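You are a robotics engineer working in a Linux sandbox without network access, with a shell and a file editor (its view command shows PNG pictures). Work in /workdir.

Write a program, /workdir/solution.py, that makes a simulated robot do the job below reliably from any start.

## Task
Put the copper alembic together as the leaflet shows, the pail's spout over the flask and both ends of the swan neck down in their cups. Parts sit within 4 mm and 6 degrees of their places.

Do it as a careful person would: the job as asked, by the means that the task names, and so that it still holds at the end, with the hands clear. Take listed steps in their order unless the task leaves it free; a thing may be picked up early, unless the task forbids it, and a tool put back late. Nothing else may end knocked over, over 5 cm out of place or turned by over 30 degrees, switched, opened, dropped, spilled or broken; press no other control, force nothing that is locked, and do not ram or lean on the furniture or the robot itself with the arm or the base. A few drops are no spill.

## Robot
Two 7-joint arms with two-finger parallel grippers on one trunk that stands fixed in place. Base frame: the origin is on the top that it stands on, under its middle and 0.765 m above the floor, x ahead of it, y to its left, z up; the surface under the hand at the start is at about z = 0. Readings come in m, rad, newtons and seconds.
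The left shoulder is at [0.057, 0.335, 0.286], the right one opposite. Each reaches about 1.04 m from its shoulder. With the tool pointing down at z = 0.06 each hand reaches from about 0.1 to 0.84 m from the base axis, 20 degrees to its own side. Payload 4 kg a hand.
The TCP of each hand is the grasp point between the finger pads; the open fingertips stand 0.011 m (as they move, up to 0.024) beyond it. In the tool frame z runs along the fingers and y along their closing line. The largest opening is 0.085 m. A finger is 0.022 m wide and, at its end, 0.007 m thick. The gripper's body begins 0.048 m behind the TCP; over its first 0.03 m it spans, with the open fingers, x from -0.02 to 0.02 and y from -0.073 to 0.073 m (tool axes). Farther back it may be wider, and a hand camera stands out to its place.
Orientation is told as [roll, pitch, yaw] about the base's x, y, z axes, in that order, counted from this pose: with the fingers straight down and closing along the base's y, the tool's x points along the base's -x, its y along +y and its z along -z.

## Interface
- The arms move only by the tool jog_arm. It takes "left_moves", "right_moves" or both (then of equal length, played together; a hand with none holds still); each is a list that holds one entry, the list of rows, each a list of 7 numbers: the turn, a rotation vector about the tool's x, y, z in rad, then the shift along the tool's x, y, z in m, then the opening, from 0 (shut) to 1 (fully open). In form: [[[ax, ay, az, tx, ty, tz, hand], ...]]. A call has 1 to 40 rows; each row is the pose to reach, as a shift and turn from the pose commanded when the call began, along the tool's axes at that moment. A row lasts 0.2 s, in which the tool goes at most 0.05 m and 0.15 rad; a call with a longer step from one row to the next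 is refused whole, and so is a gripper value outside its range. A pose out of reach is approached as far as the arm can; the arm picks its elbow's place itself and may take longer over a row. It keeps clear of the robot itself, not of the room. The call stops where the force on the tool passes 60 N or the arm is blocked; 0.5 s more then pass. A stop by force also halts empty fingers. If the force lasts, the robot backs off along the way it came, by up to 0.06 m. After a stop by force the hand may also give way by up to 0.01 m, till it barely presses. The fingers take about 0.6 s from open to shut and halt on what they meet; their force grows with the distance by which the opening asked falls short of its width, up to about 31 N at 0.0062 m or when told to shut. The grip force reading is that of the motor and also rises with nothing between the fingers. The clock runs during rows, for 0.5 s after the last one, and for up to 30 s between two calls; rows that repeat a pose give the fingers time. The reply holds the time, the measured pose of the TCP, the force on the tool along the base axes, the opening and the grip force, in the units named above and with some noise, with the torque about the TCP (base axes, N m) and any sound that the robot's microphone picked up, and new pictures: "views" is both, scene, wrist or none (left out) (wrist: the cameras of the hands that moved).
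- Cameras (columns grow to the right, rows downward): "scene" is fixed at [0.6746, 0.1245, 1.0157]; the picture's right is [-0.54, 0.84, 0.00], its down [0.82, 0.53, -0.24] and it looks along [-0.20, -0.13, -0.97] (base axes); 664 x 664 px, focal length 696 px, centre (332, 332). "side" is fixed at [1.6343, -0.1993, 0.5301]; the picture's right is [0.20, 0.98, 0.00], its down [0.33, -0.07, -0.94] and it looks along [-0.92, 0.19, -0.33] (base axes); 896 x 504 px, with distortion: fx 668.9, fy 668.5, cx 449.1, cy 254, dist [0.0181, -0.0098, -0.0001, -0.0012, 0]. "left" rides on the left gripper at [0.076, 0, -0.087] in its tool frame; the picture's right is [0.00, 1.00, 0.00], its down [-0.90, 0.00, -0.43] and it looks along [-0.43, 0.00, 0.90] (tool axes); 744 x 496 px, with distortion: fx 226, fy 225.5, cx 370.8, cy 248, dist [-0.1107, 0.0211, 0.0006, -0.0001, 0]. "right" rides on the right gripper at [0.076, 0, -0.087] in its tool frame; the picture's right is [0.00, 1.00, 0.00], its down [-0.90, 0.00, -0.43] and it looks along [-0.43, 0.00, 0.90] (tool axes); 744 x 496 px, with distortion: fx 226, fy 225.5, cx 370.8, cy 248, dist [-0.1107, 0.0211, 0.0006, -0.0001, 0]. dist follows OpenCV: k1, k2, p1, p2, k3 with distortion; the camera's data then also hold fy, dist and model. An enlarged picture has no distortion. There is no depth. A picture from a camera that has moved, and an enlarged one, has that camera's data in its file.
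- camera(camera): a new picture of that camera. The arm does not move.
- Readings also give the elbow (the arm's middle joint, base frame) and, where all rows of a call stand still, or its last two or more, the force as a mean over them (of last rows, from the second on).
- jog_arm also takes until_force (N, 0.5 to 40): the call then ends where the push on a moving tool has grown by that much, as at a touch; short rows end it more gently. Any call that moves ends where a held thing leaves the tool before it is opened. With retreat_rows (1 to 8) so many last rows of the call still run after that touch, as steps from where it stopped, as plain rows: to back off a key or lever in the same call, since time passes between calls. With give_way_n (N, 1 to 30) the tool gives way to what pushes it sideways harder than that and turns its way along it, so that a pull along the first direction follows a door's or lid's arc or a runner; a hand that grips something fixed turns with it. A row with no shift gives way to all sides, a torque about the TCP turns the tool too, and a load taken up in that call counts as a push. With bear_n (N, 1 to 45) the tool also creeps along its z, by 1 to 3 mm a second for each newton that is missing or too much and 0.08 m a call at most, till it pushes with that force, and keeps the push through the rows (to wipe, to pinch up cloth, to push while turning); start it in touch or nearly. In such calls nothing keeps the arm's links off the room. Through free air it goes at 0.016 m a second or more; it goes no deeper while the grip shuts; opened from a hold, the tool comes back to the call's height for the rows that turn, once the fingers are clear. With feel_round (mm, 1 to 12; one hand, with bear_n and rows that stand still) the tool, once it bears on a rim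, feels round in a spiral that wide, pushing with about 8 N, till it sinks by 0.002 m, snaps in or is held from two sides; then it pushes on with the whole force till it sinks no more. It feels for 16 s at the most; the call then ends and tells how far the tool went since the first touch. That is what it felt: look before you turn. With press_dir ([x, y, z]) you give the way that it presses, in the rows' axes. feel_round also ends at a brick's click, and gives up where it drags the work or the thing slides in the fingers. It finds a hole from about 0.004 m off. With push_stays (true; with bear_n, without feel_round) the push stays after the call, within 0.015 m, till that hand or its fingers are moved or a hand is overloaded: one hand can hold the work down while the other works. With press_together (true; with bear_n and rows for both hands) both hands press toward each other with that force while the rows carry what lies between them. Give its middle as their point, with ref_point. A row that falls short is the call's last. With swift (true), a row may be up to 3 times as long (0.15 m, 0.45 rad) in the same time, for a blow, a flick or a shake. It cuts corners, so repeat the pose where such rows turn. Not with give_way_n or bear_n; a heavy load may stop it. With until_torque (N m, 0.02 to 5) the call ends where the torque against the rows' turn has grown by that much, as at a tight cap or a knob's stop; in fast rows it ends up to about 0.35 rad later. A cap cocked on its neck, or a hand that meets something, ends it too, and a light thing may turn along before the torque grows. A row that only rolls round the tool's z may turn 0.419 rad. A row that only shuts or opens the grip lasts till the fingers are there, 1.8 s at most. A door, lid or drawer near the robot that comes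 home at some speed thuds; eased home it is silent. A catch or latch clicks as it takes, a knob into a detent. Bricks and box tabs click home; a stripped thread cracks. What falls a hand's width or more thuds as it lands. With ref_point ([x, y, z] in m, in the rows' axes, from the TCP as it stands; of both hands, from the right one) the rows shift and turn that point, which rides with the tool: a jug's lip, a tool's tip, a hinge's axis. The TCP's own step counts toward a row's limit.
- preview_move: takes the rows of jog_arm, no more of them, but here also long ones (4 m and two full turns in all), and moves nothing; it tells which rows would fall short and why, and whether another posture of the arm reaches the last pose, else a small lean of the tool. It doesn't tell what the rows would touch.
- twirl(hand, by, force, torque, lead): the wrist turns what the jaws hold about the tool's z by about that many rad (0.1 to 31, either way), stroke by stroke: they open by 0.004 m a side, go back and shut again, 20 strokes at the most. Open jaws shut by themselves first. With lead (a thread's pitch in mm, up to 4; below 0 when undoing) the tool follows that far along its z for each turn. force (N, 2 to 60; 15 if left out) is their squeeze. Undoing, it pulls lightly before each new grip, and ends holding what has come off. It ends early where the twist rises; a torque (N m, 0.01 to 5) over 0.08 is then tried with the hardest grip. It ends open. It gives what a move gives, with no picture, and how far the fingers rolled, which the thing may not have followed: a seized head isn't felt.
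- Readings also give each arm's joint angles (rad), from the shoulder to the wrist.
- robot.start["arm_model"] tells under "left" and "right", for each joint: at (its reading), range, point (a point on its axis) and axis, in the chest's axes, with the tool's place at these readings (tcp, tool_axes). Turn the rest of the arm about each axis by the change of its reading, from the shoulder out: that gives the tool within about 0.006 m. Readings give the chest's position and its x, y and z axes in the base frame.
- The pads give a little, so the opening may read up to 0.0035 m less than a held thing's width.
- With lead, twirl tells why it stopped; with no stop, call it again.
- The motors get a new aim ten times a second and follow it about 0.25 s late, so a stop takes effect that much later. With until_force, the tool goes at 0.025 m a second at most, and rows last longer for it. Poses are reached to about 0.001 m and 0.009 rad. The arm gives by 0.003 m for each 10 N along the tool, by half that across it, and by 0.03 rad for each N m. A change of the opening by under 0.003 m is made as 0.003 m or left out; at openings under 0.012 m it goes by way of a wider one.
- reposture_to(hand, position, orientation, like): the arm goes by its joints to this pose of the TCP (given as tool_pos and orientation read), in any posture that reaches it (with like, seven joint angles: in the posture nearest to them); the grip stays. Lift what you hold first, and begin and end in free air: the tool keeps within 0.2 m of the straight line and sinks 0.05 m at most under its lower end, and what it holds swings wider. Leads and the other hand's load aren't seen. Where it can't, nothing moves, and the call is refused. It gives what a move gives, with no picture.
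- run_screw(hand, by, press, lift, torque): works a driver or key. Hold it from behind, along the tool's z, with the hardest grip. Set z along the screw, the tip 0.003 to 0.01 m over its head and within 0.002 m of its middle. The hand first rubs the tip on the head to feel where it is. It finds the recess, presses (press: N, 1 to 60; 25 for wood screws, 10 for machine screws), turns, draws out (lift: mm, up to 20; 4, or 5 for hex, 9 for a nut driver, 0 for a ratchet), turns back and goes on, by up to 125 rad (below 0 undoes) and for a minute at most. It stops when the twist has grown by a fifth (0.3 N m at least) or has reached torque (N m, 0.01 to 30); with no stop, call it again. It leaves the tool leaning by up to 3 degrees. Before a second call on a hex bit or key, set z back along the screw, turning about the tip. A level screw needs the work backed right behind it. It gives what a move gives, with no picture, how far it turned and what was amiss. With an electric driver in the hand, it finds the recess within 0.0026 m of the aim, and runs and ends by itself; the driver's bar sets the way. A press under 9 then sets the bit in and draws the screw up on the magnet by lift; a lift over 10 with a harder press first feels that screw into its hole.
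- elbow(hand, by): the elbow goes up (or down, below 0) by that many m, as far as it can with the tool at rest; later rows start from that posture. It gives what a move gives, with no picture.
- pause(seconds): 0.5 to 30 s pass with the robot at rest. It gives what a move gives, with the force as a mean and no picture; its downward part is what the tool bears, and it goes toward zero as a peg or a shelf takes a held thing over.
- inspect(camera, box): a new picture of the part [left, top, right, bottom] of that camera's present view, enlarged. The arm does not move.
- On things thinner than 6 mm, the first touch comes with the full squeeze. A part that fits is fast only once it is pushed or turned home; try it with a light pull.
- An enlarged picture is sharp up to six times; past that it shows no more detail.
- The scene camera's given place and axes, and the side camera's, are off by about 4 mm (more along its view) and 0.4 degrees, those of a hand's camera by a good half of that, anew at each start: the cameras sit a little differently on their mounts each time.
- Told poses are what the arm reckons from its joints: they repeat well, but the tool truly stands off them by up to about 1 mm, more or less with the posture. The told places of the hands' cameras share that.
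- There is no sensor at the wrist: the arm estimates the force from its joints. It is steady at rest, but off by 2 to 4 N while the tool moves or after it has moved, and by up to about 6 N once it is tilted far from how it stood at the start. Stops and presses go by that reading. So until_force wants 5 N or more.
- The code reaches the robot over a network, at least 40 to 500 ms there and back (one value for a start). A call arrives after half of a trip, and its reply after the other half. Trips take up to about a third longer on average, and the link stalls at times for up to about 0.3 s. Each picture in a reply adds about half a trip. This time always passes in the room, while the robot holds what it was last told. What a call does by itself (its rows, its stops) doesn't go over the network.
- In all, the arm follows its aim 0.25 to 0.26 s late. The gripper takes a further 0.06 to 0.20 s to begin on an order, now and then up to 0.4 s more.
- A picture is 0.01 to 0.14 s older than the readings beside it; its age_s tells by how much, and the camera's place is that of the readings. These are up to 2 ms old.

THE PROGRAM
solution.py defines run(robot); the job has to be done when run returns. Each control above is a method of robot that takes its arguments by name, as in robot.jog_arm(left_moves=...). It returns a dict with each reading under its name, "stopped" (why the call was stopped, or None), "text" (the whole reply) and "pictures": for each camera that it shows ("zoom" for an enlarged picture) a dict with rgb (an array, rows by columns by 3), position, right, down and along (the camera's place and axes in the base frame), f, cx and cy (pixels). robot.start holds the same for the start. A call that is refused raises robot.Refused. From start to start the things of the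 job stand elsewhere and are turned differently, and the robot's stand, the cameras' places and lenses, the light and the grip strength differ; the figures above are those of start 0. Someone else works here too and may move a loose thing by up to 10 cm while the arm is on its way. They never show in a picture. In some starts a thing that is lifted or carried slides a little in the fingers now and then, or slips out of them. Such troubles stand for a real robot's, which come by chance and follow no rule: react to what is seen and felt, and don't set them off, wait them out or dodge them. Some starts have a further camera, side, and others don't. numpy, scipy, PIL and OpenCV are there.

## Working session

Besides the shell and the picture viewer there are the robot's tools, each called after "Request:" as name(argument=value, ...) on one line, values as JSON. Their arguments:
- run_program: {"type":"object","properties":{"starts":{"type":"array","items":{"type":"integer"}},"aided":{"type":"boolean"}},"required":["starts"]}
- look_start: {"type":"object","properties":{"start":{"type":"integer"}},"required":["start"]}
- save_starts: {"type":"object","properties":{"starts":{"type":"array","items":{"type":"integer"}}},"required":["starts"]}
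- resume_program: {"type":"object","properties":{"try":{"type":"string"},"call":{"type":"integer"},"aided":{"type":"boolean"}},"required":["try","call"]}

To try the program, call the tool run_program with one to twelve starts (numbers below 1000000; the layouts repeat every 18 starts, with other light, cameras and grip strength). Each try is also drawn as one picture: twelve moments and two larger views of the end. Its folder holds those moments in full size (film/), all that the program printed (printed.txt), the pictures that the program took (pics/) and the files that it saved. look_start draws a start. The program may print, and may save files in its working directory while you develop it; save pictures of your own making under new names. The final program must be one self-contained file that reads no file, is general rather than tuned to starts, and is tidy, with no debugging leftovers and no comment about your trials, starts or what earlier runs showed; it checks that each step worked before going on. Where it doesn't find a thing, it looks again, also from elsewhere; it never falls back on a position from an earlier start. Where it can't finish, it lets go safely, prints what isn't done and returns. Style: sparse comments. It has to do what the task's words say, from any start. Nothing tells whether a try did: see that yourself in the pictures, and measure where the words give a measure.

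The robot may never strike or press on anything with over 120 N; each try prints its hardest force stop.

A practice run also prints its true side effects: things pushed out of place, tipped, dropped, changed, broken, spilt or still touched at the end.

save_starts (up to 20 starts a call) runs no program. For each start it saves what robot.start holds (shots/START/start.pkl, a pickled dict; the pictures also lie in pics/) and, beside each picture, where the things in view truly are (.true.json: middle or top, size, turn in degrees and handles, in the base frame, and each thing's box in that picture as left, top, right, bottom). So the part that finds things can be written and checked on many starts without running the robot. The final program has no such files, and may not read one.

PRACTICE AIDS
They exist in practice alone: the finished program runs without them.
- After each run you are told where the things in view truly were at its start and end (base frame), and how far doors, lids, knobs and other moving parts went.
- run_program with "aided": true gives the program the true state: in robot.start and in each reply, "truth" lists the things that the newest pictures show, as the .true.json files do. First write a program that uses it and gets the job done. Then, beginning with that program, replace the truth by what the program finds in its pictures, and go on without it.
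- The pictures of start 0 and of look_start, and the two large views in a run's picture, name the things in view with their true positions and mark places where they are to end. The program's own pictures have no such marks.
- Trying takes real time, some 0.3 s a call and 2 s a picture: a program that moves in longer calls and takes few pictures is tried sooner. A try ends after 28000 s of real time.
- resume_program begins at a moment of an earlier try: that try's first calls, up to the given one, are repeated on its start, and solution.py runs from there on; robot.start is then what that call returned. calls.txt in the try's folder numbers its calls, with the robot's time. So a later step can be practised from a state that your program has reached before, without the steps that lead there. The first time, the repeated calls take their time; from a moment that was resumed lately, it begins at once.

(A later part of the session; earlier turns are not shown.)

Request:
run_program(starts=[13,38,39], aided=true)

```text
start 13: the program ran to its end; ended at 555 s after 228 calls; force stops 0; side effects: alembic coil was dropped, not set down; alembic neck was dropped, not set down; alembic helmet was dropped, not set down; alembic cooler was dropped, not set down; picture: runs/017_start13/film.png
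truly, at the start (base frame, m): alembic stand middle [0.486, 0.072, 0.049], turned 135.0 degrees; spirit burner middle [0.867, -0.009, 0.028], turned 134.0 degrees; onion helmet middle [0.643, -0.057, 0.042], turned 134.0 degrees; iron brazier ring middle [0.787, 0.067, 0.037], turned 134.0 degrees; lavender column middle [0.703, -0.145, 0.038], turned 134.0 degrees; copper boiler middle [0.786, -0.073, 0.052], turned 134.0 degrees; swan neck middle [0.31, 0.247, 0.075], turned 134.0 degrees; brass sieve middle [0.719, 0.175, 0.015], turned -87.0 degrees; cooling coil middle [0.483, 0.339, 0.061], turned 145.0 degrees; cooling pail middle [0.419, 0.427, 0.046], turned -155.0 degrees; blue glass flask middle [0.325, 0.366, 0.036], turned -166.0 degrees; flower bunch middle [0.606, -0.35, 0.254], turned 45.0 degrees; teapot lid middle [0.711, -0.69, 0.146], turned 45.0 degrees; alembic part tray middle [0.379, 0.355, 0.043], turned 134.0 degrees; flower jug middle [0.633, -0.352, 0.101], turned -5.0 degrees; teapot middle [0.715, -0.685, 0.074], turned 41.0 degrees
truly, at the end (base frame, m): alembic stand middle [0.54, 0.127, 0.049], turned 122.0 degrees; spirit burner middle [0.795, 0.007, 0.028], turned 106.0 degrees; onion helmet middle [0.455, 0.003, 0.025], turned 49.0 degrees; iron brazier ring middle [0.654, 0.068, 0.04], turned 83.0 degrees; lavender column middle [0.742, -0.073, 0.037], turned 83.0 degrees; copper boiler middle [0.569, -0.093, 0.051], turned 156.0 degrees; swan neck middle [0.563, -0.07, 0.014], turned 49.0 degrees; brass sieve middle [0.572, 0.068, 0.031], turned -88.0 degrees; cooling coil middle [0.393, 0.037, 0.026], turned -159.0 degrees; cooling pail middle [0.4, 0.339, 0.03], turned -145.0 degrees; blue glass flask middle [0.331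, 0.126, 0.018], turned -145.0 degrees; flower bunch middle [0.606, -0.35, 0.254], turned 45.0 degrees; alembic leaflet middle [0.327, -0.061, 0.133], turned 134.0 degrees; alembic part tray middle [0.379, 0.355, 0.043], turned 134.0 degrees
Not in place: burner, brazier, boiler, sieve, column, helmet, flask, pail, coil, neck.

start 38: the program ran to its end; ended at 611 s after 283 calls; force stops 0; side effects: alembic helmet was dropped, not set down; alembic column was dropped, not set down; alembic neck was dropped, not set down; picture: runs/017_start38/film.png
truly, at the start (base frame, m): alembic stand middle [0.44, -0.042, 0.049], turned 135.0 degrees; spirit burner middle [0.749, -0.055, 0.028], turned -175.0 degrees; onion helmet middle [0.623, -0.156, 0.042], turned 133.0 degrees; iron brazier ring middle [0.707, 0.053, 0.029], turned -149.0 degrees; lavender column middle [0.682, -0.244, 0.038], turned 133.0 degrees; copper boiler middle [0.765, -0.174, 0.052], turned 133.0 degrees; swan neck middle [0.276, 0.139, 0.075], turned 134.0 degrees; brass sieve middle [0.591, -0.039, 0.015], turned 126.0 degrees; cooling coil middle [0.283, 0.308, 0.061], turned -32.0 degrees; cooling pail middle [0.454, 0.257, 0.046], turned 147.0 degrees; blue glass flask middle [0.358, 0.218, 0.036], turned 154.0 degrees; alembic leaflet middle [0.271, -0.212, 0.133], turned 139.0 degrees; alembic part tray middle [0.345, 0.247, 0.043], turned 134.0 degrees; flower bunch middle [0.57, -0.456, 0.254], turned 45.0 degrees; flower jug middle [0.598, -0.458, 0.101], turned -5.0 degrees; alembic part tray middle [0.74, -0.142, 0.007], turned 133.0 degrees
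truly, at the end (base frame, m): alembic stand middle [0.44, -0.042, 0.049], turned 135.0 degrees; spirit burner middle [0.461, -0.105, 0.042], turned -117.0 degrees; onion helmet middle [0.48, 0.095, 0.026], turned -99.0 degrees; iron brazier ring middle [0.578, 0.011, 0.031], turned -105.0 degrees; lavender column middle [0.559, -0.136, 0.04], turned 141.0 degrees; copper boiler middle [0.442, -0.175, 0.052], turned 163.0 degrees; swan neck middle [0.408, 0.026, 0.084], turned 135.0 degrees; brass sieve middle [0.596, -0.038, 0.015], turned 133.0 degrees; cooling coil middle [0.32, 0.174, 0.034], turned -133.0 degrees; cooling pail middle [0.433, 0.05, 0.06], turned 82.0 degrees; blue glass flask middle [0.296, 0.022, 0.023], turned 73.0 degrees; alembic leaflet middle [0.271, -0.212, 0.133], turned 139.0 degrees; flower bunch middle [0.57, -0.456, 0.254], turned 45.0 degrees; alembic part tray middle [0.344, 0.248, 0.043], turned 134.0 degrees
Not in place: burner, brazier, boiler, sieve, column, helmet, flask, pail, coil, neck.

start 39: the program ran to its end; ended at 595 s after 236 calls; force stops 0; side effects: alembic helmet was dropped, not set down; alembic coil was dropped, not set down; alembic cooler was dropped, not set down; picture: runs/017_start39/film.png
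truly, at the start (base frame, m): alembic stand middle [0.44, -0.04, 0.049], turned 135.0 degrees; spirit burner middle [0.839, -0.104, 0.028], turned 135.0 degrees; onion helmet middle [0.616, -0.159, 0.042], turned 135.0 degrees; iron brazier ring middle [0.7, 0.096, 0.029], turned -83.0 degrees; lavender column middle [0.679, -0.244, 0.038], turned 135.0 degrees; copper boiler middle [0.759, -0.17, 0.052], turned 135.0 degrees; swan neck middle [0.274, 0.141, 0.075], turned 134.0 degrees; brass sieve middle [0.627, 0.0, 0.015], turned 14.0 degrees; cooling coil middle [0.346, 0.141, 0.061], turned 45.0 degrees; cooling pail middle [0.394, 0.279, 0.046], turned -45.0 degrees; blue glass flask middle [0.31, 0.329, 0.036], turned 115.0 degrees; alembic leaflet middle [0.296, -0.17, 0.133], turned 134.0 degrees; alembic part tray middle [0.344, 0.249, 0.043], turned 134.0 degrees; flower bunch middle [0.57, -0.456, 0.254], turned 45.0 degrees; flower jug middle [0.598, -0.458, 0.101], turned -5.0 degrees; alembic part tray middle [0.733, -0.14, 0.007], turned 135.0 degrees
truly, at the end (base frame, m): alembic stand middle [0.483, -0.016, 0.049], turned 134.0 degrees; spirit burner middle [0.784, -0.072, 0.023], turned 37.0 degrees; onion helmet middle [0.424, -0.04, 0.038], turned 179.0 degrees; iron brazier ring middle [0.528, -0.003, 0.05], turned -73.0 degrees; lavender column middle [0.383, -0.085, 0.028], turned 171.0 degrees; copper boiler middle [0.488, -0.164, 0.051], turned 125.0 degrees; swan neck middle [0.325, 0.11, 0.031], turned 120.0 degrees; brass sieve middle [0.519, -0.099, 0.03], turned -82.0 degrees; cooling coil middle [0.356, 0.125, 0.064], turned 78.0 degrees; cooling pail middle [0.426, 0.235, 0.053], turned -32.0 degrees; blue glass flask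 middle [0.337, 0.254, 0.026], turned -125.0 degrees; alembic leaflet middle [0.291, -0.173, 0.133], turned 133.0 degrees; flower bunch middle [0.57, -0.456, 0.254], turned 45.0 degrees; alembic part tray middle [0.344, 0.249, 0.043], turned 134.0 degrees
truly, parts that move: giftbox right front ear turns from 90 (shut) to 0 (open) degrees: 0 at the start, 0 to 0 on the way, 0 at the end; giftbox right inner wall turns from 90 (shut) to 0 (open) degrees: 0 at the start, 0 to 0 on the way, 0 at the end; giftbox right wall top turns from 90 (shut) to 0 (open) degrees: 0 at the start, 0 to 0 on the way, 0 at the end
Not in place: burner, brazier, boiler, sieve, column, helmet, flask, pail, coil, neck.
```

```bash
cd /workdir && for s in 13 38 39; do echo == $s; grep -E 'DROP|trouble|no plan|FINAL|Trace' runs/017_start$s/log.txt | cut -d' ' -f3- | cut -c1-130; done
```

```text
== 13
DROP burner row 11 of 24 foot at [790.  14.  86.] -> [0.795, 0.007, 0.028] yaw 106.0 tilt 0 z [0.008, 0.047]
no plan burner
DROP brazier row 18 of 28 foot at [587.  20.  79.] -> [0.651, 0.068, 0.041] yaw 83.0 tilt 23 z [-0.004, 0.086]
DROP boiler row 9 of 29 foot at [749. -66.  75.] -> [0.748, -0.075, 0.052] yaw 142.0 tilt 0 z [0.008, 0.096]
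DROP boiler row 19 of 29 foot at [564. -40.  98.] -> [0.567, -0.087, 0.052] yaw 162.0 tilt 22 z [-0.013, 0.117]
DROP sieve row 17 of 26 foot at [552.  90. 140.] -> [0.572, 0.068, 0.031] yaw -88.0 tilt 127 z [-0.001, 0.062]
DROP column row 12 of 31 foot at [669. -71. 104.] -> [0.742, -0.073, 0.037] yaw 83.0 tilt 90 z [-0.001, 0.074]
DROP helmet row 16 of 24 foot at [537. -23. 178.] -> [0.441, 0.012, 0.025] yaw 37.0 tilt 119 z [-0.023, 0.073]
DROP flask row 13 of 27 foot at [360. 273. 129.] -> [0.359, 0.26, 0.036] yaw -154.0 tilt 0 z [0.008, 0.064]
DROP flask row 21 of 27 foot at [367. 107. 108.] -> [0.331, 0.126, 0.018] yaw -145.0 tilt 90 z [-0.007, 0.043]
DROP pail row 11 of 27 foot at [430. 373. 115.] -> [0.427, 0.368, 0.046] yaw -162.0 tilt 0 z [0.008, 0.083]
DROP pail row 16 of 26 foot at [447. 288. 132.] -> [0.4, 0.339, 0.03] yaw -145.0 tilt 90 z [-0.016, 0.076]
DROP coil row 21 of 24 foot at [406. 141. 187.] -> [0.393, 0.037, 0.026] yaw -159.0 tilt 90 z [-0.008, 0.059]
DROP neck row 20 of 26 foot at [440.  88. 200.] -> [0.563, -0.07, 0.014] yaw 49.0 tilt 97 z [-0.006, 0.034]
FINAL burner [0.795, 0.007, 0.028] yaw 106.0 tilt 0 z [0.008, 0.047]
FINAL brazier [0.654, 0.068, 0.04] yaw 83.0 tilt 22 z [-0.003, 0.084]
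FINAL boiler [0.569, -0.093, 0.051] yaw 156.0 tilt 19 z [-0.011, 0.113]
FINAL sieve [0.572, 0.068, 0.031] yaw -88.0 tilt 127 z [-0.001, 0.062]
FINAL column [0.742, -0.073, 0.037] yaw 83.0 tilt 90 z [-0.001, 0.074]
FINAL helmet [0.455, 0.003, 0.025] yaw 49.0 tilt 119 z [-0.023, 0.073]
FINAL flask [0.331, 0.126, 0.018] yaw -145.0 tilt 90 z [-0.007, 0.043]
FINAL pail [0.4, 0.339, 0.03] yaw -145.0 tilt 90 z [-0.016, 0.076]
FINAL coil [0.393, 0.037, 0.026] yaw -159.0 tilt 90 z [-0.008, 0.059]
FINAL neck [0.563, -0.07, 0.014] yaw 49.0 tilt 97 z [-0.006, 0.034]
== 38
DROP burner row 14 of 27 foot at [594. -88.  60.] -> [0.595, -0.081, 0.02] yaw -150.0 tilt 0 z [0.0, 0.039]
DROP burner row 13 of 17 foot at [ 457. -115.   45.] -> [0.47, -0.109, 0.042] yaw -123.0 tilt 3 z [0.021, 0.063]
DROP burner row 4 of 7 foot at [ 452. -115.   44.] -> [0.47, -0.109, 0.042] yaw -125.0 tilt 3 z [0.021, 0.063]
DROP burner row 4 of 7 foot at [ 452. -115.   44.] -> [0.461, -0.109, 0.042] yaw -120.0 tilt 3 z [0.021, 0.063]
DROP brazier row 16 of 19 foot at [541.  -9.  83.] -> [0.578, 0.007, 0.031] yaw -124.0 tilt 3 z [-0.001, 0.062]
DROP brazier row 9 of 22 foot at [543. -21.  62.] -> [0.56, -0.003, 0.031] yaw -109.0 tilt 3 z [-0.001, 0.062]
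trouble the brazier is not where it was
DROP boiler row 23 of 31 foot at [ 470. -142.   99.] -> [0.447, -0.175, 0.053] yaw 154.0 tilt 26 z [-0.014, 0.119]
trouble the hand met something by the sieve
DROP column row 19 of 22 foot at [ 494. -153.  175.] -> [0.559, -0.136, 0.04] yaw 141.0 tilt 91 z [0.0, 0.081]
DROP helmet row 20 of 24 foot at [ 450. -123.  218.] -> [0.46, 0.092, 0.025] yaw -127.0 tilt 119 z [-0.023, 0.073]
DROP flask row 8 of 23 foot at [356. 179.  73.] -> [0.357, 0.184, 0.036] yaw 143.0 tilt 0 z [0.008, 0.064]
DROP flask row 15 of 24 foot at [351.  71. 105.] -> [0.354, 0.065, 0.036] yaw -176.0 tilt 51 z [-0.001, 0.073]
DROP pail row 18 of 24 foot at [373.  53. 138.] -> [0.433, 0.05, 0.06] yaw 82.0 tilt 91 z [0.006, 0.114]
DROP coil row 10 of 46 foot at [295. 283.  44.] -> [0.291, 0.29, 0.061] yaw -42.0 tilt 0 z [0.008, 0.113]
DROP coil row 21 of 44 foot at [357. 179. 101.] -> [0.358, 0.18, 0.061] yaw -121.0 tilt 0 z [0.008, 0.113]
DROP coil row 15 of 27 foot at [387. 107. 120.] -> [0.32, 0.174, 0.034] yaw -133.0 tilt 90 z [0.004, 0.064]
DROP neck row 17 of 25 foot at [407.  22. 180.] -> [0.408, 0.026, 0.084] yaw 135.0 tilt 4 z [0.017, 0.15]
FINAL burner [0.461, -0.105, 0.042] yaw -117.0 tilt 3 z [0.021, 0.063]
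FINAL brazier [0.578, 0.011, 0.031] yaw -105.0 tilt 2 z [-0.001, 0.062]
FINAL boiler [0.442, -0.175, 0.052] yaw 163.0 tilt 22 z [-0.013, 0.118]
FINAL sieve [0.596, -0.038, 0.015] yaw 133.0 tilt 0 z [0.0, 0.029]
FINAL column [0.559, -0.136, 0.04] yaw 141.0 tilt 91 z [0.0, 0.081]
FINAL helmet [0.48, 0.095, 0.026] yaw -99.0 tilt 108 z [-0.019, 0.071]
FINAL flask [0.296, 0.022, 0.023] yaw 73.0 tilt 77 z [-0.005, 0.051]
FINAL pail [0.433, 0.05, 0.06] yaw 82.0 tilt 91 z [0.006, 0.114]
FINAL coil [0.32, 0.174, 0.034] yaw -133.0 tilt 90 z [0.004, 0.064]
FINAL neck [0.408, 0.026, 0.084] yaw 135.0 tilt 4 z [0.017, 0.15]
== 39
DROP burner row 12 of 34 foot at [ 780. -109.  116.] -> [0.784, -0.072, 0.023] yaw 38.0 tilt 133 z [-0.009, 0.055]
DROP brazier row 19 of 32 foot at [502. -60.  78.] -> [0.512, -0.036, 0.051] yaw -81.0 tilt 7 z [0.017, 0.086]
DROP boiler row 21 of 30 foot at [ 491. -141.   99.] -> [0.482, -0.157, 0.051] yaw 128.0 tilt 19 z [-0.007, 0.11]
DROP sieve row 8 of 24 foot at [606. -18.  68.] -> [0.607, -0.018, 0.015] yaw 14.0 tilt 0 z [0.0, 0.029]
DROP sieve row 16 of 23 foot at [ 499. -107.  153.] -> [0.519, -0.099, 0.03] yaw -85.0 tilt 127 z [-0.003, 0.064]
DROP column row 21 of 27 foot at [ 443. -145.  165.] -> [0.408, -0.093, 0.029] yaw 152.0 tilt 90 z [-0.012, 0.069]
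DROP helmet row 16 of 23 foot at [ 476. -126.  186.] -> [0.424, -0.04, 0.038] yaw 179.0 tilt 143 z [-0.009, 0.084]
DROP flask row 14 of 46 foot at [319. 283. 107.] -> [0.304, 0.283, 0.036] yaw 83.0 tilt 0 z [0.008, 0.064]
DROP flask row 11 of 60 foot at [306. 265.  63.] -> [0.306, 0.267, 0.036] yaw 65.0 tilt 0 z [0.008, 0.064]
DROP flask row 15 of 31 foot at [332. 152. 143.] -> [0.337, 0.254, 0.026] yaw -125.0 tilt 90 z [0.001, 0.051]
DROP pail row 22 of 46 foot at [395. 195. 128.] -> [0.426, 0.235, 0.053] yaw -32.0 tilt 90 z [0.007, 0.099]
DROP coil row 8 of 31 foot at [347. 139. 110.] -> [0.348, 0.137, 0.061] yaw 37.0 tilt 0 z [0.008, 0.113]
DROP coil row 18 of 33 foot at [352.  96. 157.] -> [0.356, 0.124, 0.064] yaw 79.0 tilt 10 z [0.006, 0.121]
DROP neck row 9 of 26 foot at [308. 111.  75.] -> [0.325, 0.11, 0.031] yaw 120.0 tilt 34 z [-0.057, 0.119]
FINAL burner [0.784, -0.072, 0.023] yaw 37.0 tilt 132 z [-0.009, 0.055]
FINAL brazier [0.528, -0.003, 0.05] yaw -73.0 tilt 5 z [0.017, 0.083]
FINAL boiler [0.488, -0.164, 0.051] yaw 125.0 tilt 19 z [-0.008, 0.11]
FINAL sieve [0.519, -0.099, 0.03] yaw -82.0 tilt 127 z [-0.004, 0.065]
FINAL column [0.383, -0.085, 0.028] yaw 171.0 tilt 90 z [-0.005, 0.061]
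FINAL helmet [0.424, -0.04, 0.038] yaw 179.0 tilt 143 z [-0.009, 0.084]
FINAL flask [0.337, 0.254, 0.026] yaw -125.0 tilt 90 z [0.001, 0.051]
FINAL pail [0.426, 0.235, 0.053] yaw -32.0 tilt 90 z [0.007, 0.1]
FINAL coil [0.356, 0.125, 0.064] yaw 78.0 tilt 9 z [0.006, 0.121]
FINAL neck [0.325, 0.11, 0.031] yaw 120.0 tilt 34 z [-0.057, 0.119]
```

View /workdir/runs/017_start13/film.png

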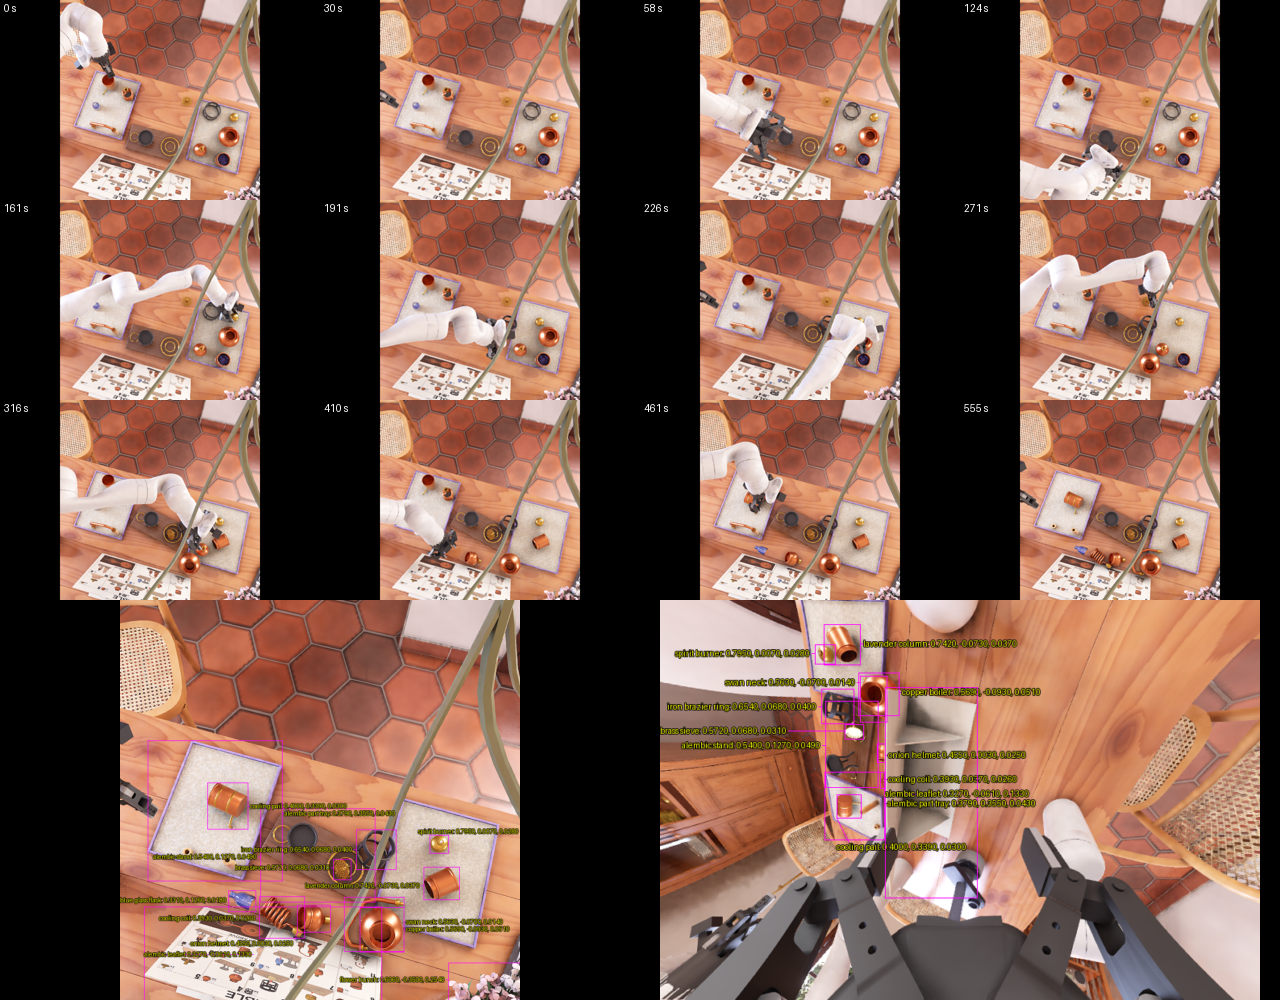

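```bash
cd /workdir; cat build.sh; wc -l src/*.py dev/*.py; cat src/00_head.py src/10_shapes.py src/20_parts.py
```

```text
#!/bin/bash
cd /workdir; cat src/*.py > solution.py; for f in "$@"; do cat dev/$f.py >> solution.py; done; python -c "import ast;ast.parse(open('/workdir/solution.py').read())"
    77 src/00_head.py
   143 src/10_shapes.py
   124 src/20_parts.py
   159 src/30_fit.py
   206 src/40_arm.py
    89 src/50_room.py
   112 src/60_find.py
   203 src/70_table.py
   376 src/80_job.py
    37 dev/aid.py
    45 dev/ba.py
    14 dev/c1.py
    17 dev/c2.py
    26 dev/collect.py
    40 dev/drop.py
     4 dev/ed.py
    60 dev/exp_base.py
    26 dev/f1.py
    18 dev/f10.py
    11 dev/f2.py
    24 dev/f3.py
    31 dev/f4.py
    18 dev/f5.py
    24 dev/f6.py
     6 dev/f7.py
     6 dev/f8.py
     6 dev/f9.py
    22 dev/g1.py
    26 dev/g2.py
    11 dev/g3.py
     9 dev/g4.py
    18 dev/g5.py
    13 dev/g6.py
    30 dev/grid.py
    33 dev/lib.py
    19 dev/mont.py
     4 dev/n1.py
    12 dev/n2.py
    23 dev/n3.py
    29 dev/n4.py
    23 dev/n5.py
    24 dev/n6.py
    36 dev/opt.py
    11 dev/p1.py
    11 dev/sheet.py
    11 dev/t1.py
    11 dev/t2.py
    17 dev/t3.py
    24 dev/t4.py
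    19 dev/t5.py
    35 dev/t6.py
    17 dev/t7.py
     9 dev/tab.py
   124 dev/tail.py
     5 dev/v1.py
     4 dev/v2.py
     7 dev/v3.py
  2539 total
"""Builds the table alembic from its ten parts, in the order of the leaflet.

The parts are found and measured by laying models of their outlines over the pictures.
Grips and ways are chosen with a model of the hand and of what stands around it.
"""
from dataclasses import dataclass, replace
from functools import cache, cached_property

import cv2
import numpy as np
from scipy import ndimage
from scipy.spatial.transform import Rotation

MM = 0.001
UP = np.array([0.0, 0.0, 1.0])


def unit(v):
    return v / np.maximum(np.linalg.norm(v, axis=-1, keepdims=True), 1e-12)


def wrap(angle):
    return (angle + np.pi) % (2 * np.pi) - np.pi


def turn(vector):
    return Rotation.from_rotvec(vector).as_matrix()


def turn_of(matrix):
    return Rotation.from_matrix(matrix).as_rotvec()


def bearing(angle):
    return np.array([np.cos(angle), np.sin(angle), 0.0])


class Pose:
    def __init__(self, p=(0, 0, 0), R=None):
        self.p = np.array(p, float)
        self.R = np.eye(3) if R is None else R

    def __matmul__(self, other):
        return Pose(self.out(other.p), self.R @ other.R)

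    def inv(self):
        return Pose(-self.p @ self.R, self.R.T)

    def out(self, points):
        return np.asarray(points) @ self.R.T + self.p

    def into(self, points):
        return (np.asarray(points) - self.p) @ self.R

    def moved(self, shift):
        return Pose(self.p + shift, self.R)

    def spun(self, angle):
        return Pose(self.p, self.R @ turn(angle * UP))

    def toward(self, other, share):
        return Pose(self.p + share * (other.p - self.p), turn(share * turn_of(other.R @ self.R.T)) @ self.R)

    @property
    def yaw(self):
        return np.arctan2(self.R[1, 0], self.R[0, 0])

    @property
    def lean(self):
        return np.arccos(np.clip(self.R[2, 2], -1, 1))


def apart(a, b):
    """The distance and the angle between two poses."""
    return np.array([np.linalg.norm(a.p - b.p), np.arccos(np.clip((np.sum(a.R * b.R) - 1) / 2, -1, 1))])


# ---------------------------------------------------------------- shapes

class Turned:
    """A solid of revolution. Its profile (radius, height in mm) runs counter-clockwise."""
    CELL, MARGIN = 0.2 * MM, 4 * MM

    def __init__(self, profile, creases=(), at=0.0, clear=False):
        self.profile = np.array(profile, float) * MM
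        self.at = np.array([at * MM, 0, 0])
        self.clear = clear
        self.crease = np.array([corner in creases for corner in profile])
        self.side = np.roll(self.profile, -1, 0) - self.profile
        self.normal = unit(self.side[:, ::-1] * [1, -1])
        self.corner = np.array([0, self.profile[:, 1].min() - self.MARGIN])
        cells = (self.profile - self.corner) / self.CELL
        size = (cells.max(0) + self.MARGIN / self.CELL).astype(int)
        mask = np.zeros(size[::-1], np.uint8)
        cv2.fillPoly(mask, [np.round(cells * 16).astype(np.int32)], 1, shift=4)
        self.deep = ndimage.distance_transform_edt(mask) * self.CELL > 0.5 * MM

    def edges(self, eye, spacing):
        eye = eye - self.at
        points, tangents = [np.zeros((0, 3))], [np.zeros((0, 3))]
        for k, (r, z) in enumerate(self.profile):
            if r > 0:
                angle = np.linspace(0, 2 * np.pi, max(16, int(2 * np.pi * r / spacing)), False)
                radial = np.stack([np.cos(angle), np.sin(angle), 0 * angle], 1)
                facing = [n[0] * (radial @ eye - r) + n[1] * (eye[2] - z) > 0
                          for n in self.normal[[k - 1, k]]]
                keep = (facing[0] | facing[1]) if self.crease[k] else (facing[0] ^ facing[1])
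                points.append((radial * r + z * UP)[keep])
                tangents.append(np.cross(UP, radial)[keep])
            n, length = self.normal[k], np.linalg.norm(self.side[k])
            if n[0] > 0.05 and length > spacing:
                cosine = (r - n[1] * (eye[2] - z) / n[0]) / max(np.hypot(*eye[:2]), 1e-6)
                if abs(cosine) < 1:
                    count = int(length / spacing)
                    line = self.profile[k] + np.outer((np.arange(count) + 0.5) / count, self.side[k])
                    for sign in (-1, 1):
                        frame = np.array([bearing(np.arctan2(eye[1], eye[0]) + sign * np.arccos(cosine)), UP])
                        points.append(line @ frame)
                        tangents.append(np.tile(self.side[k] / length @ frame, (count, 1)))
        return np.vstack(points) + self.at, np.vstack(tangents)

    def hides(self, points, eye):
        if self.clear:
            return np.zeros(len(points), bool)
        start, way = points - self.at, unit(eye - points)
        low, high = self.profile.min(0), self.profile.max(0)
        middle, radius = UP * (low[1] + high[1]) / 2, np.hypot(high[0], (high[1] - low[1]) / 2)
        nearest = np.sum((middle - start) * way, 1)
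        near = np.linalg.norm(start + nearest[:, None] * way - middle, axis=1) < radius
        steps = nearest[near, None] + np.arange(-radius, radius, 0.9 * MM)
        ray = start[near, None] + steps[..., None] * way[near, None]
        column = np.minimum(np.hypot(ray[..., 0], ray[..., 1]) / self.CELL, self.deep.shape[1] - 1)
        row = np.clip((ray[..., 2] - self.corner[1]) / self.CELL, 0, self.deep.shape[0] - 1)
        ahead = (steps > 0) & (steps < np.linalg.norm(eye - points[near], axis=1)[:, None])
        near[near] = (self.deep[np.rint(row).astype(int), np.rint(column).astype(int)] & ahead).any(1)
        return near

    def skin(self, spacing):
        rings = []
        for corner, side in zip(self.profile, self.side):
            for share in np.linspace(0, 1, int(np.linalg.norm(side) / spacing) + 1, False):
                r, z = corner + share * side
                angle = np.linspace(0, 2 * np.pi, int(2 * np.pi * r / spacing) + 1, False)
                rings.append(np.stack([r * np.cos(angle), r * np.sin(angle), z + 0 * angle], 1))
        return np.vstack(rings) + self.at


class Tube:
    """A round tube along a path (x, y, z in mm)."""

    def __init__(self, path, radius):
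        path = np.array(path, float) * MM
        run = np.r_[0, np.cumsum(np.linalg.norm(np.diff(path, axis=0), axis=1))]
        stations = np.arange(0, run[-1], MM)
        self.core = np.stack([np.interp(stations, run, path[:, k]) for k in range(3)], 1)
        self.tangent = unit(np.gradient(self.core, axis=0))
        self.radius = radius * MM

    def edges(self, eye, spacing):
        every = max(1, int(round(spacing / MM)))
        core, tangent = self.core[::every], self.tangent[::every]
        across = np.cross(tangent, unit(eye - core))
        keep = np.linalg.norm(across, axis=1) > 0.25
        core, tangent, across = core[keep], tangent[keep], unit(across[keep]) * self.radius
        return np.vstack([core + across, core - across]), np.vstack([tangent, tangent])

    def hides(self, points, eye):
        way, core = unit(eye - points), self.core[::2]
        along = way @ core.T - np.sum(way * points, 1)[:, None]
        apart = np.sum(points ** 2, 1)[:, None] + np.sum(core ** 2, 1) - 2 * points @ core.T
        return ((apart - along ** 2 < (0.85 * self.radius) ** 2) & (along > self.radius)).any(1)

    def skin(self, spacing):
        every = max(1, int(spacing / MM))
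        return (self.core[::every, None] + unit(np.indices((3, 3, 3)).reshape(3, -1).T - 1.0) * self.radius).reshape(-1, 3)


class Block:
    """A box, given by its middle and half sizes in mm."""

    def __init__(self, middle, half, turned=(0, 0, 0)):
        self.pose = Pose(np.array(middle) * MM, turn(turned))
        self.half = np.array(half) * MM

    def edges(self, eye, spacing):
        eye = self.pose.into(eye)
        points, tangents = [np.zeros((0, 3))], [np.zeros((0, 3))]
        for a, b, c in ((0, 1, 2), (1, 2, 0), (2, 0, 1)):
            line = np.arange(spacing / 2 - self.half[a], self.half[a], spacing)
            for sb, sc in ((1, 1), (1, -1), (-1, 1), (-1, -1)):
                if (sb * eye[b] > self.half[b]) != (sc * eye[c] > self.half[c]):
                    edge = np.zeros((len(line), 3))
                    edge[:, a], edge[:, b], edge[:, c] = line, sb * self.half[b], sc * self.half[c]
                    points.append(edge)
                    tangents.append(np.tile(np.eye(3)[a], (len(line), 1)))
        return self.pose.out(np.vstack(points)), np.vstack(tangents) @ self.pose.R.T

    def hides(self, points, eye):
        start = self.pose.into(points)
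        way = self.pose.into(eye) - start + 1e-12
        half = self.half - 0.4 * MM
        a, b = (-half - start) / way, (half - start) / way
        return np.maximum(np.minimum(a, b).max(1), 0) < np.minimum(np.maximum(a, b).min(1), 1)

    def skin(self, spacing):
        lines = [np.linspace(-h, h, int(2 * h / spacing) + 2) for h in self.half]
        grid = np.stack(np.meshgrid(*lines), -1).reshape(-1, 3)
        return self.pose.out(grid[(np.abs(grid) > self.half - 1e-9).any(1)])


def hidden(points, eye, things):
    """Which of the points the things, pairs of pieces and pose, hide from the eye."""
    result = np.zeros(len(points), bool)
    for pieces, pose in things:
        local, local_eye = pose.into(points), pose.into(eye)
        for piece in pieces:
            result[~result] = piece.hides(local[~result], local_eye)
    return result


def cup(top):
    return [(10, top - 0.5), (9.6, top), (7.5, top), (5.3, top - 2.2), (5.3, top - 12), (0, top - 12)]


def ring(inner, outer, low, high, at=0.0):
    profile = [(inner, low), (outer, low), (outer, high), (inner + 1.1, high), (inner, high - 1.1)]
    return Turned(profile, profile[2:], at)


def ferrule(at, tip):
    profile = [(0, 0), (2.8, 0), (4.5, 3), (4.5, 10), (7.5, 10), (7.5, 19), (0, 19)]
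    return Turned([(r, z + tip) for r, z in profile], [(7.5, 19 + tip)], at)


def post(at, top):
    return Turned([(0, -4), (10.3, -4), (10.3, top), (0, top)], [(10.3, top)], at)


def helix(radius, low, high, turns):
    angle = np.linspace(0, 2 * np.pi * turns, 200)
    return list(zip(radius * np.cos(angle), radius * np.sin(angle), np.linspace(low, high, 200)))


INNER_RING, OUTER_RING = ring(20.7, 23.9, 18, 21.6, -68), ring(38.7, 43, 18, 22, -68)
SMALL_RING = ring(18.6, 21.9, 18, 21.8, 102)
DISH = Turned([(0, 88), (34, 88), (34, 98), (30.6, 98), (29.5, 97), (29.5, 92), (0, 92)], [(34, 98), (30.6, 98)], 44)
SPOUT = Tube([(29, 0, 14), (52, 0, 12.4), (55.5, 0, 11.2), (58, 0, 8), (58, 0, 4)], 2.6)
BARS = [Block((*(36 * bearing(a)[:2]), 26.5), (2, 4, 17.5), a * UP) for a in np.radians(range(0, 360, 60))]
HELIX = Tube(helix(23, 2.5, 57, 5), 2.5)
LEAD = Tube([(23, 0, 57), (17.6, 12.2, 60.3), (4.4, 6.4, 62.2), (0, 0, 67), (0, 0, 84)], 2.5)
TRAY = [Block((side * 117, 0, 6.3), (2.4, 149.4, 6.3)) for side in (1, -1)] + [
    Block((0, side * 147, 6.3), (119.4, 2.4, 6.3)) for side in (1, -1)] + [Block((0, 0, 4), (116, 146, 4))]

SHAPES = dict(
    stand=[INNER_RING, OUTER_RING, SMALL_RING, DISH, Block((0, 0, 9), (130, 60, 9))],
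    burner=[Turned([(0, 0), (18.5, 0), (20, 2), (20, 20), (16, 25), (7, 27), (7, 32), (2.8, 32), (2.8, 39), (0, 39)],
                   [(7, 32), (2.8, 39)])],
    brazier=[Turned([(35, 0), (37, 0), (38, 1), (38, 9), (35, 9)]),
             Turned([(34, 44), (38, 44), (38, 58), (35.7, 58), (34, 56.4)]), *BARS],
    boiler=[Turned([(0, 0), (30.5, 0), (33.5, 3), (33.5, 8), (39, 8), (45, 20), (47.5, 33), (46.3, 46), (39, 60),
                    (28, 68), (28, 88), (26.8, 88), (25.5, 86), (25.5, 66), (20, 66), (20, 10), (0, 10)],
                   [(28, 88), (26.8, 88), (20, 66)])],
    sieve=[Turned([(0, 0), (23.5, 0), (24.1, 0.6), (24.1, 3), (6, 3), (6, 27.8), (4.8, 29), (0, 29)], [(4.8, 29)])],
    column=[Turned([(0, 0), (23, 0), (25, 2), (25, 10), (29, 10), (29, 14), (28, 15), (28, 56), (29, 60), (26.8, 60),
                    (25.4, 57.5), (25.4, 44), (0, 44)], [(29, 60), (26.8, 60)])],
    helmet=[Turned([(0, 0), (23, 0), (25, 2), (25, 10), (28, 10), (28, 12.5), (26.5, 14), (29.5, 20), (30, 28),
                    (27, 38), (18.5, 46), (10.5, 51), (9, 55), (10, 55)] + cup(68), cup(68)[2:4])],
    flask=[Turned([(0, 0), (16, 0), (18, 2), (18, 28), (15, 37), (8, 44), (8, 54), (9.5, 56), (7, 56), (7, 50), (0, 50)],
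                  [(9.5, 56), (7, 56)])],
    pail=[Turned([(0, 0), (27.5, 0), (29, 1.5), (29, 72), (30, 75), (27.4, 75), (26.4, 72), (26.4, 3), (0, 3)],
                 [(30, 75), (27.4, 75)]), SPOUT],
    coil=[Turned([(0, 84), (8, 84), (10, 87)] + cup(105), cup(105)[2:4]), HELIX, LEAD],
    neck=[ferrule(-56, 64), ferrule(56, 0),
          Tube([(x, 0, z) for x, z in [(-56, 83), (-56, 97), (-54.6, 101.8), (-52, 107.5), (-45, 113.3), (-33, 118.5),
                                       (-27, 119.5), (-21, 118.6), (38, 93.6), (42.5, 90.9), (46.5, 85.7), (54.9, 67),
                                       (56, 62), (56, 19)]], 5.15)],
    rack=[post(-56, 74), post(56, 10)],
    tray=TRAY,
    second_tray=TRAY,
    leaflet=[Block((0, -19, 132.5), (211, 0.6, 152), (-0.511, 0, 0))])

# The logarithms of red to green, of blue to green and of green.
COPPER, BRASS, FELT = (0.52, -0.37, 4.7), (0.31, -0.62, 4.95), (0.08, -0.05, 5.25)
TINTS = dict(stand=(0.33, -0.21, 4.6), tray=FELT, second_tray=FELT, leaflet=(0.1, -0.06, 5.25), boiler=COPPER,
             pail=COPPER, column=(0.53, -0.12, 4.45), helmet=COPPER, brazier=(0.13, -0.04, 4.45), sieve=BRASS,
             burner=BRASS, flask=(0.08, 0.11, 5.0), coil=COPPER, neck=COPPER)


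@dataclass
class Part:
    """How a part is held and where it belongs. Lengths are in mm, heights over its foot."""
    base: str             # what it rests on
    seat: tuple           # its place in the frame of that
    socket: list          # the pieces of the base that receive it
    depth: float          # how far it sinks in
    width: float          # across the grip
    grip: float           # height of the middle of the grip
    floor: float          # the fingers stay above this
    lies: tuple           # by how many degrees it leans when it has fallen over
    mark: list = None     # the pieces that show how it is turned
    ways: int = 24        # in how many ways round it can be seated
    aside: float = 0.0    # how far the grip is off its middle


PARTS = dict(
    burner=Part("stand", (-68, 0, 18), [INNER_RING, OUTER_RING], 4, 40, 16, 8, (90, 130)),
    brazier=Part("stand", (-68, 0, 18), [OUTER_RING], 4, 76, 47, 30, (90,), BARS, 6),
    boiler=Part("brazier", (0, 0, 49), SHAPES["brazier"][:2], 9, 56, 78, 69, (95, 115)),
    sieve=Part("boiler", (0, 0, 66), SHAPES["boiler"], 22, 12, 24, 8, (125,)),
    column=Part("boiler", (0, 0, 78), SHAPES["boiler"], 10, 57, 45, 20, (90,)),
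    helmet=Part("column", (0, 0, 50), SHAPES["column"], 10, 20, 61, 52, (84, 120)),
    flask=Part("stand", (102, 0, 18), [SMALL_RING], 4, 36, 21, 9, (90,)),
    pail=Part("stand", (44, 0, 92), [DISH], 6, 59, 61, 30, (90,), [SPOUT], 1),
    coil=Part("pail", (0, 0, 3), SHAPES["pail"][:1], 72, 20, 96, 80, (90, 107), [LEAD], 1),
    neck=Part("coil", (-56, 0, 95), SHAPES["coil"][:1], 10, 10, 106, 90, (90, -90), SHAPES["neck"], 1))
NECK_BY_LEG = replace(PARTS["neck"], grip=48, floor=30, aside=56)
FALLEN = 0.45


@cache
def skin(name, spacing):
    return np.vstack([piece.skin(spacing) for piece in SHAPES[name]])


def height_of(name):
    return skin(name, 8 * MM)[:, 2].max()


def middle_of(name):
    return height_of(name) / 2 * UP


def body_of(name):
    """The pieces of a thing that look the same however it is turned, or all of them."""
    return [piece for piece in SHAPES[name] if piece not in (SPOUT, LEAD, *BARS)]


def stances(name, R, angles):
    """Poses in which a thing rests on a level top over the origin: with that attitude, turned by each angle."""
    lowest = min((piece.skin(2 * MM) @ R[2]).min() for piece in body_of(name))
    first = Pose([*-(R @ middle_of(name))[:2], -lowest], R)
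    return [Pose().spun(angle) @ first for angle in angles]
```

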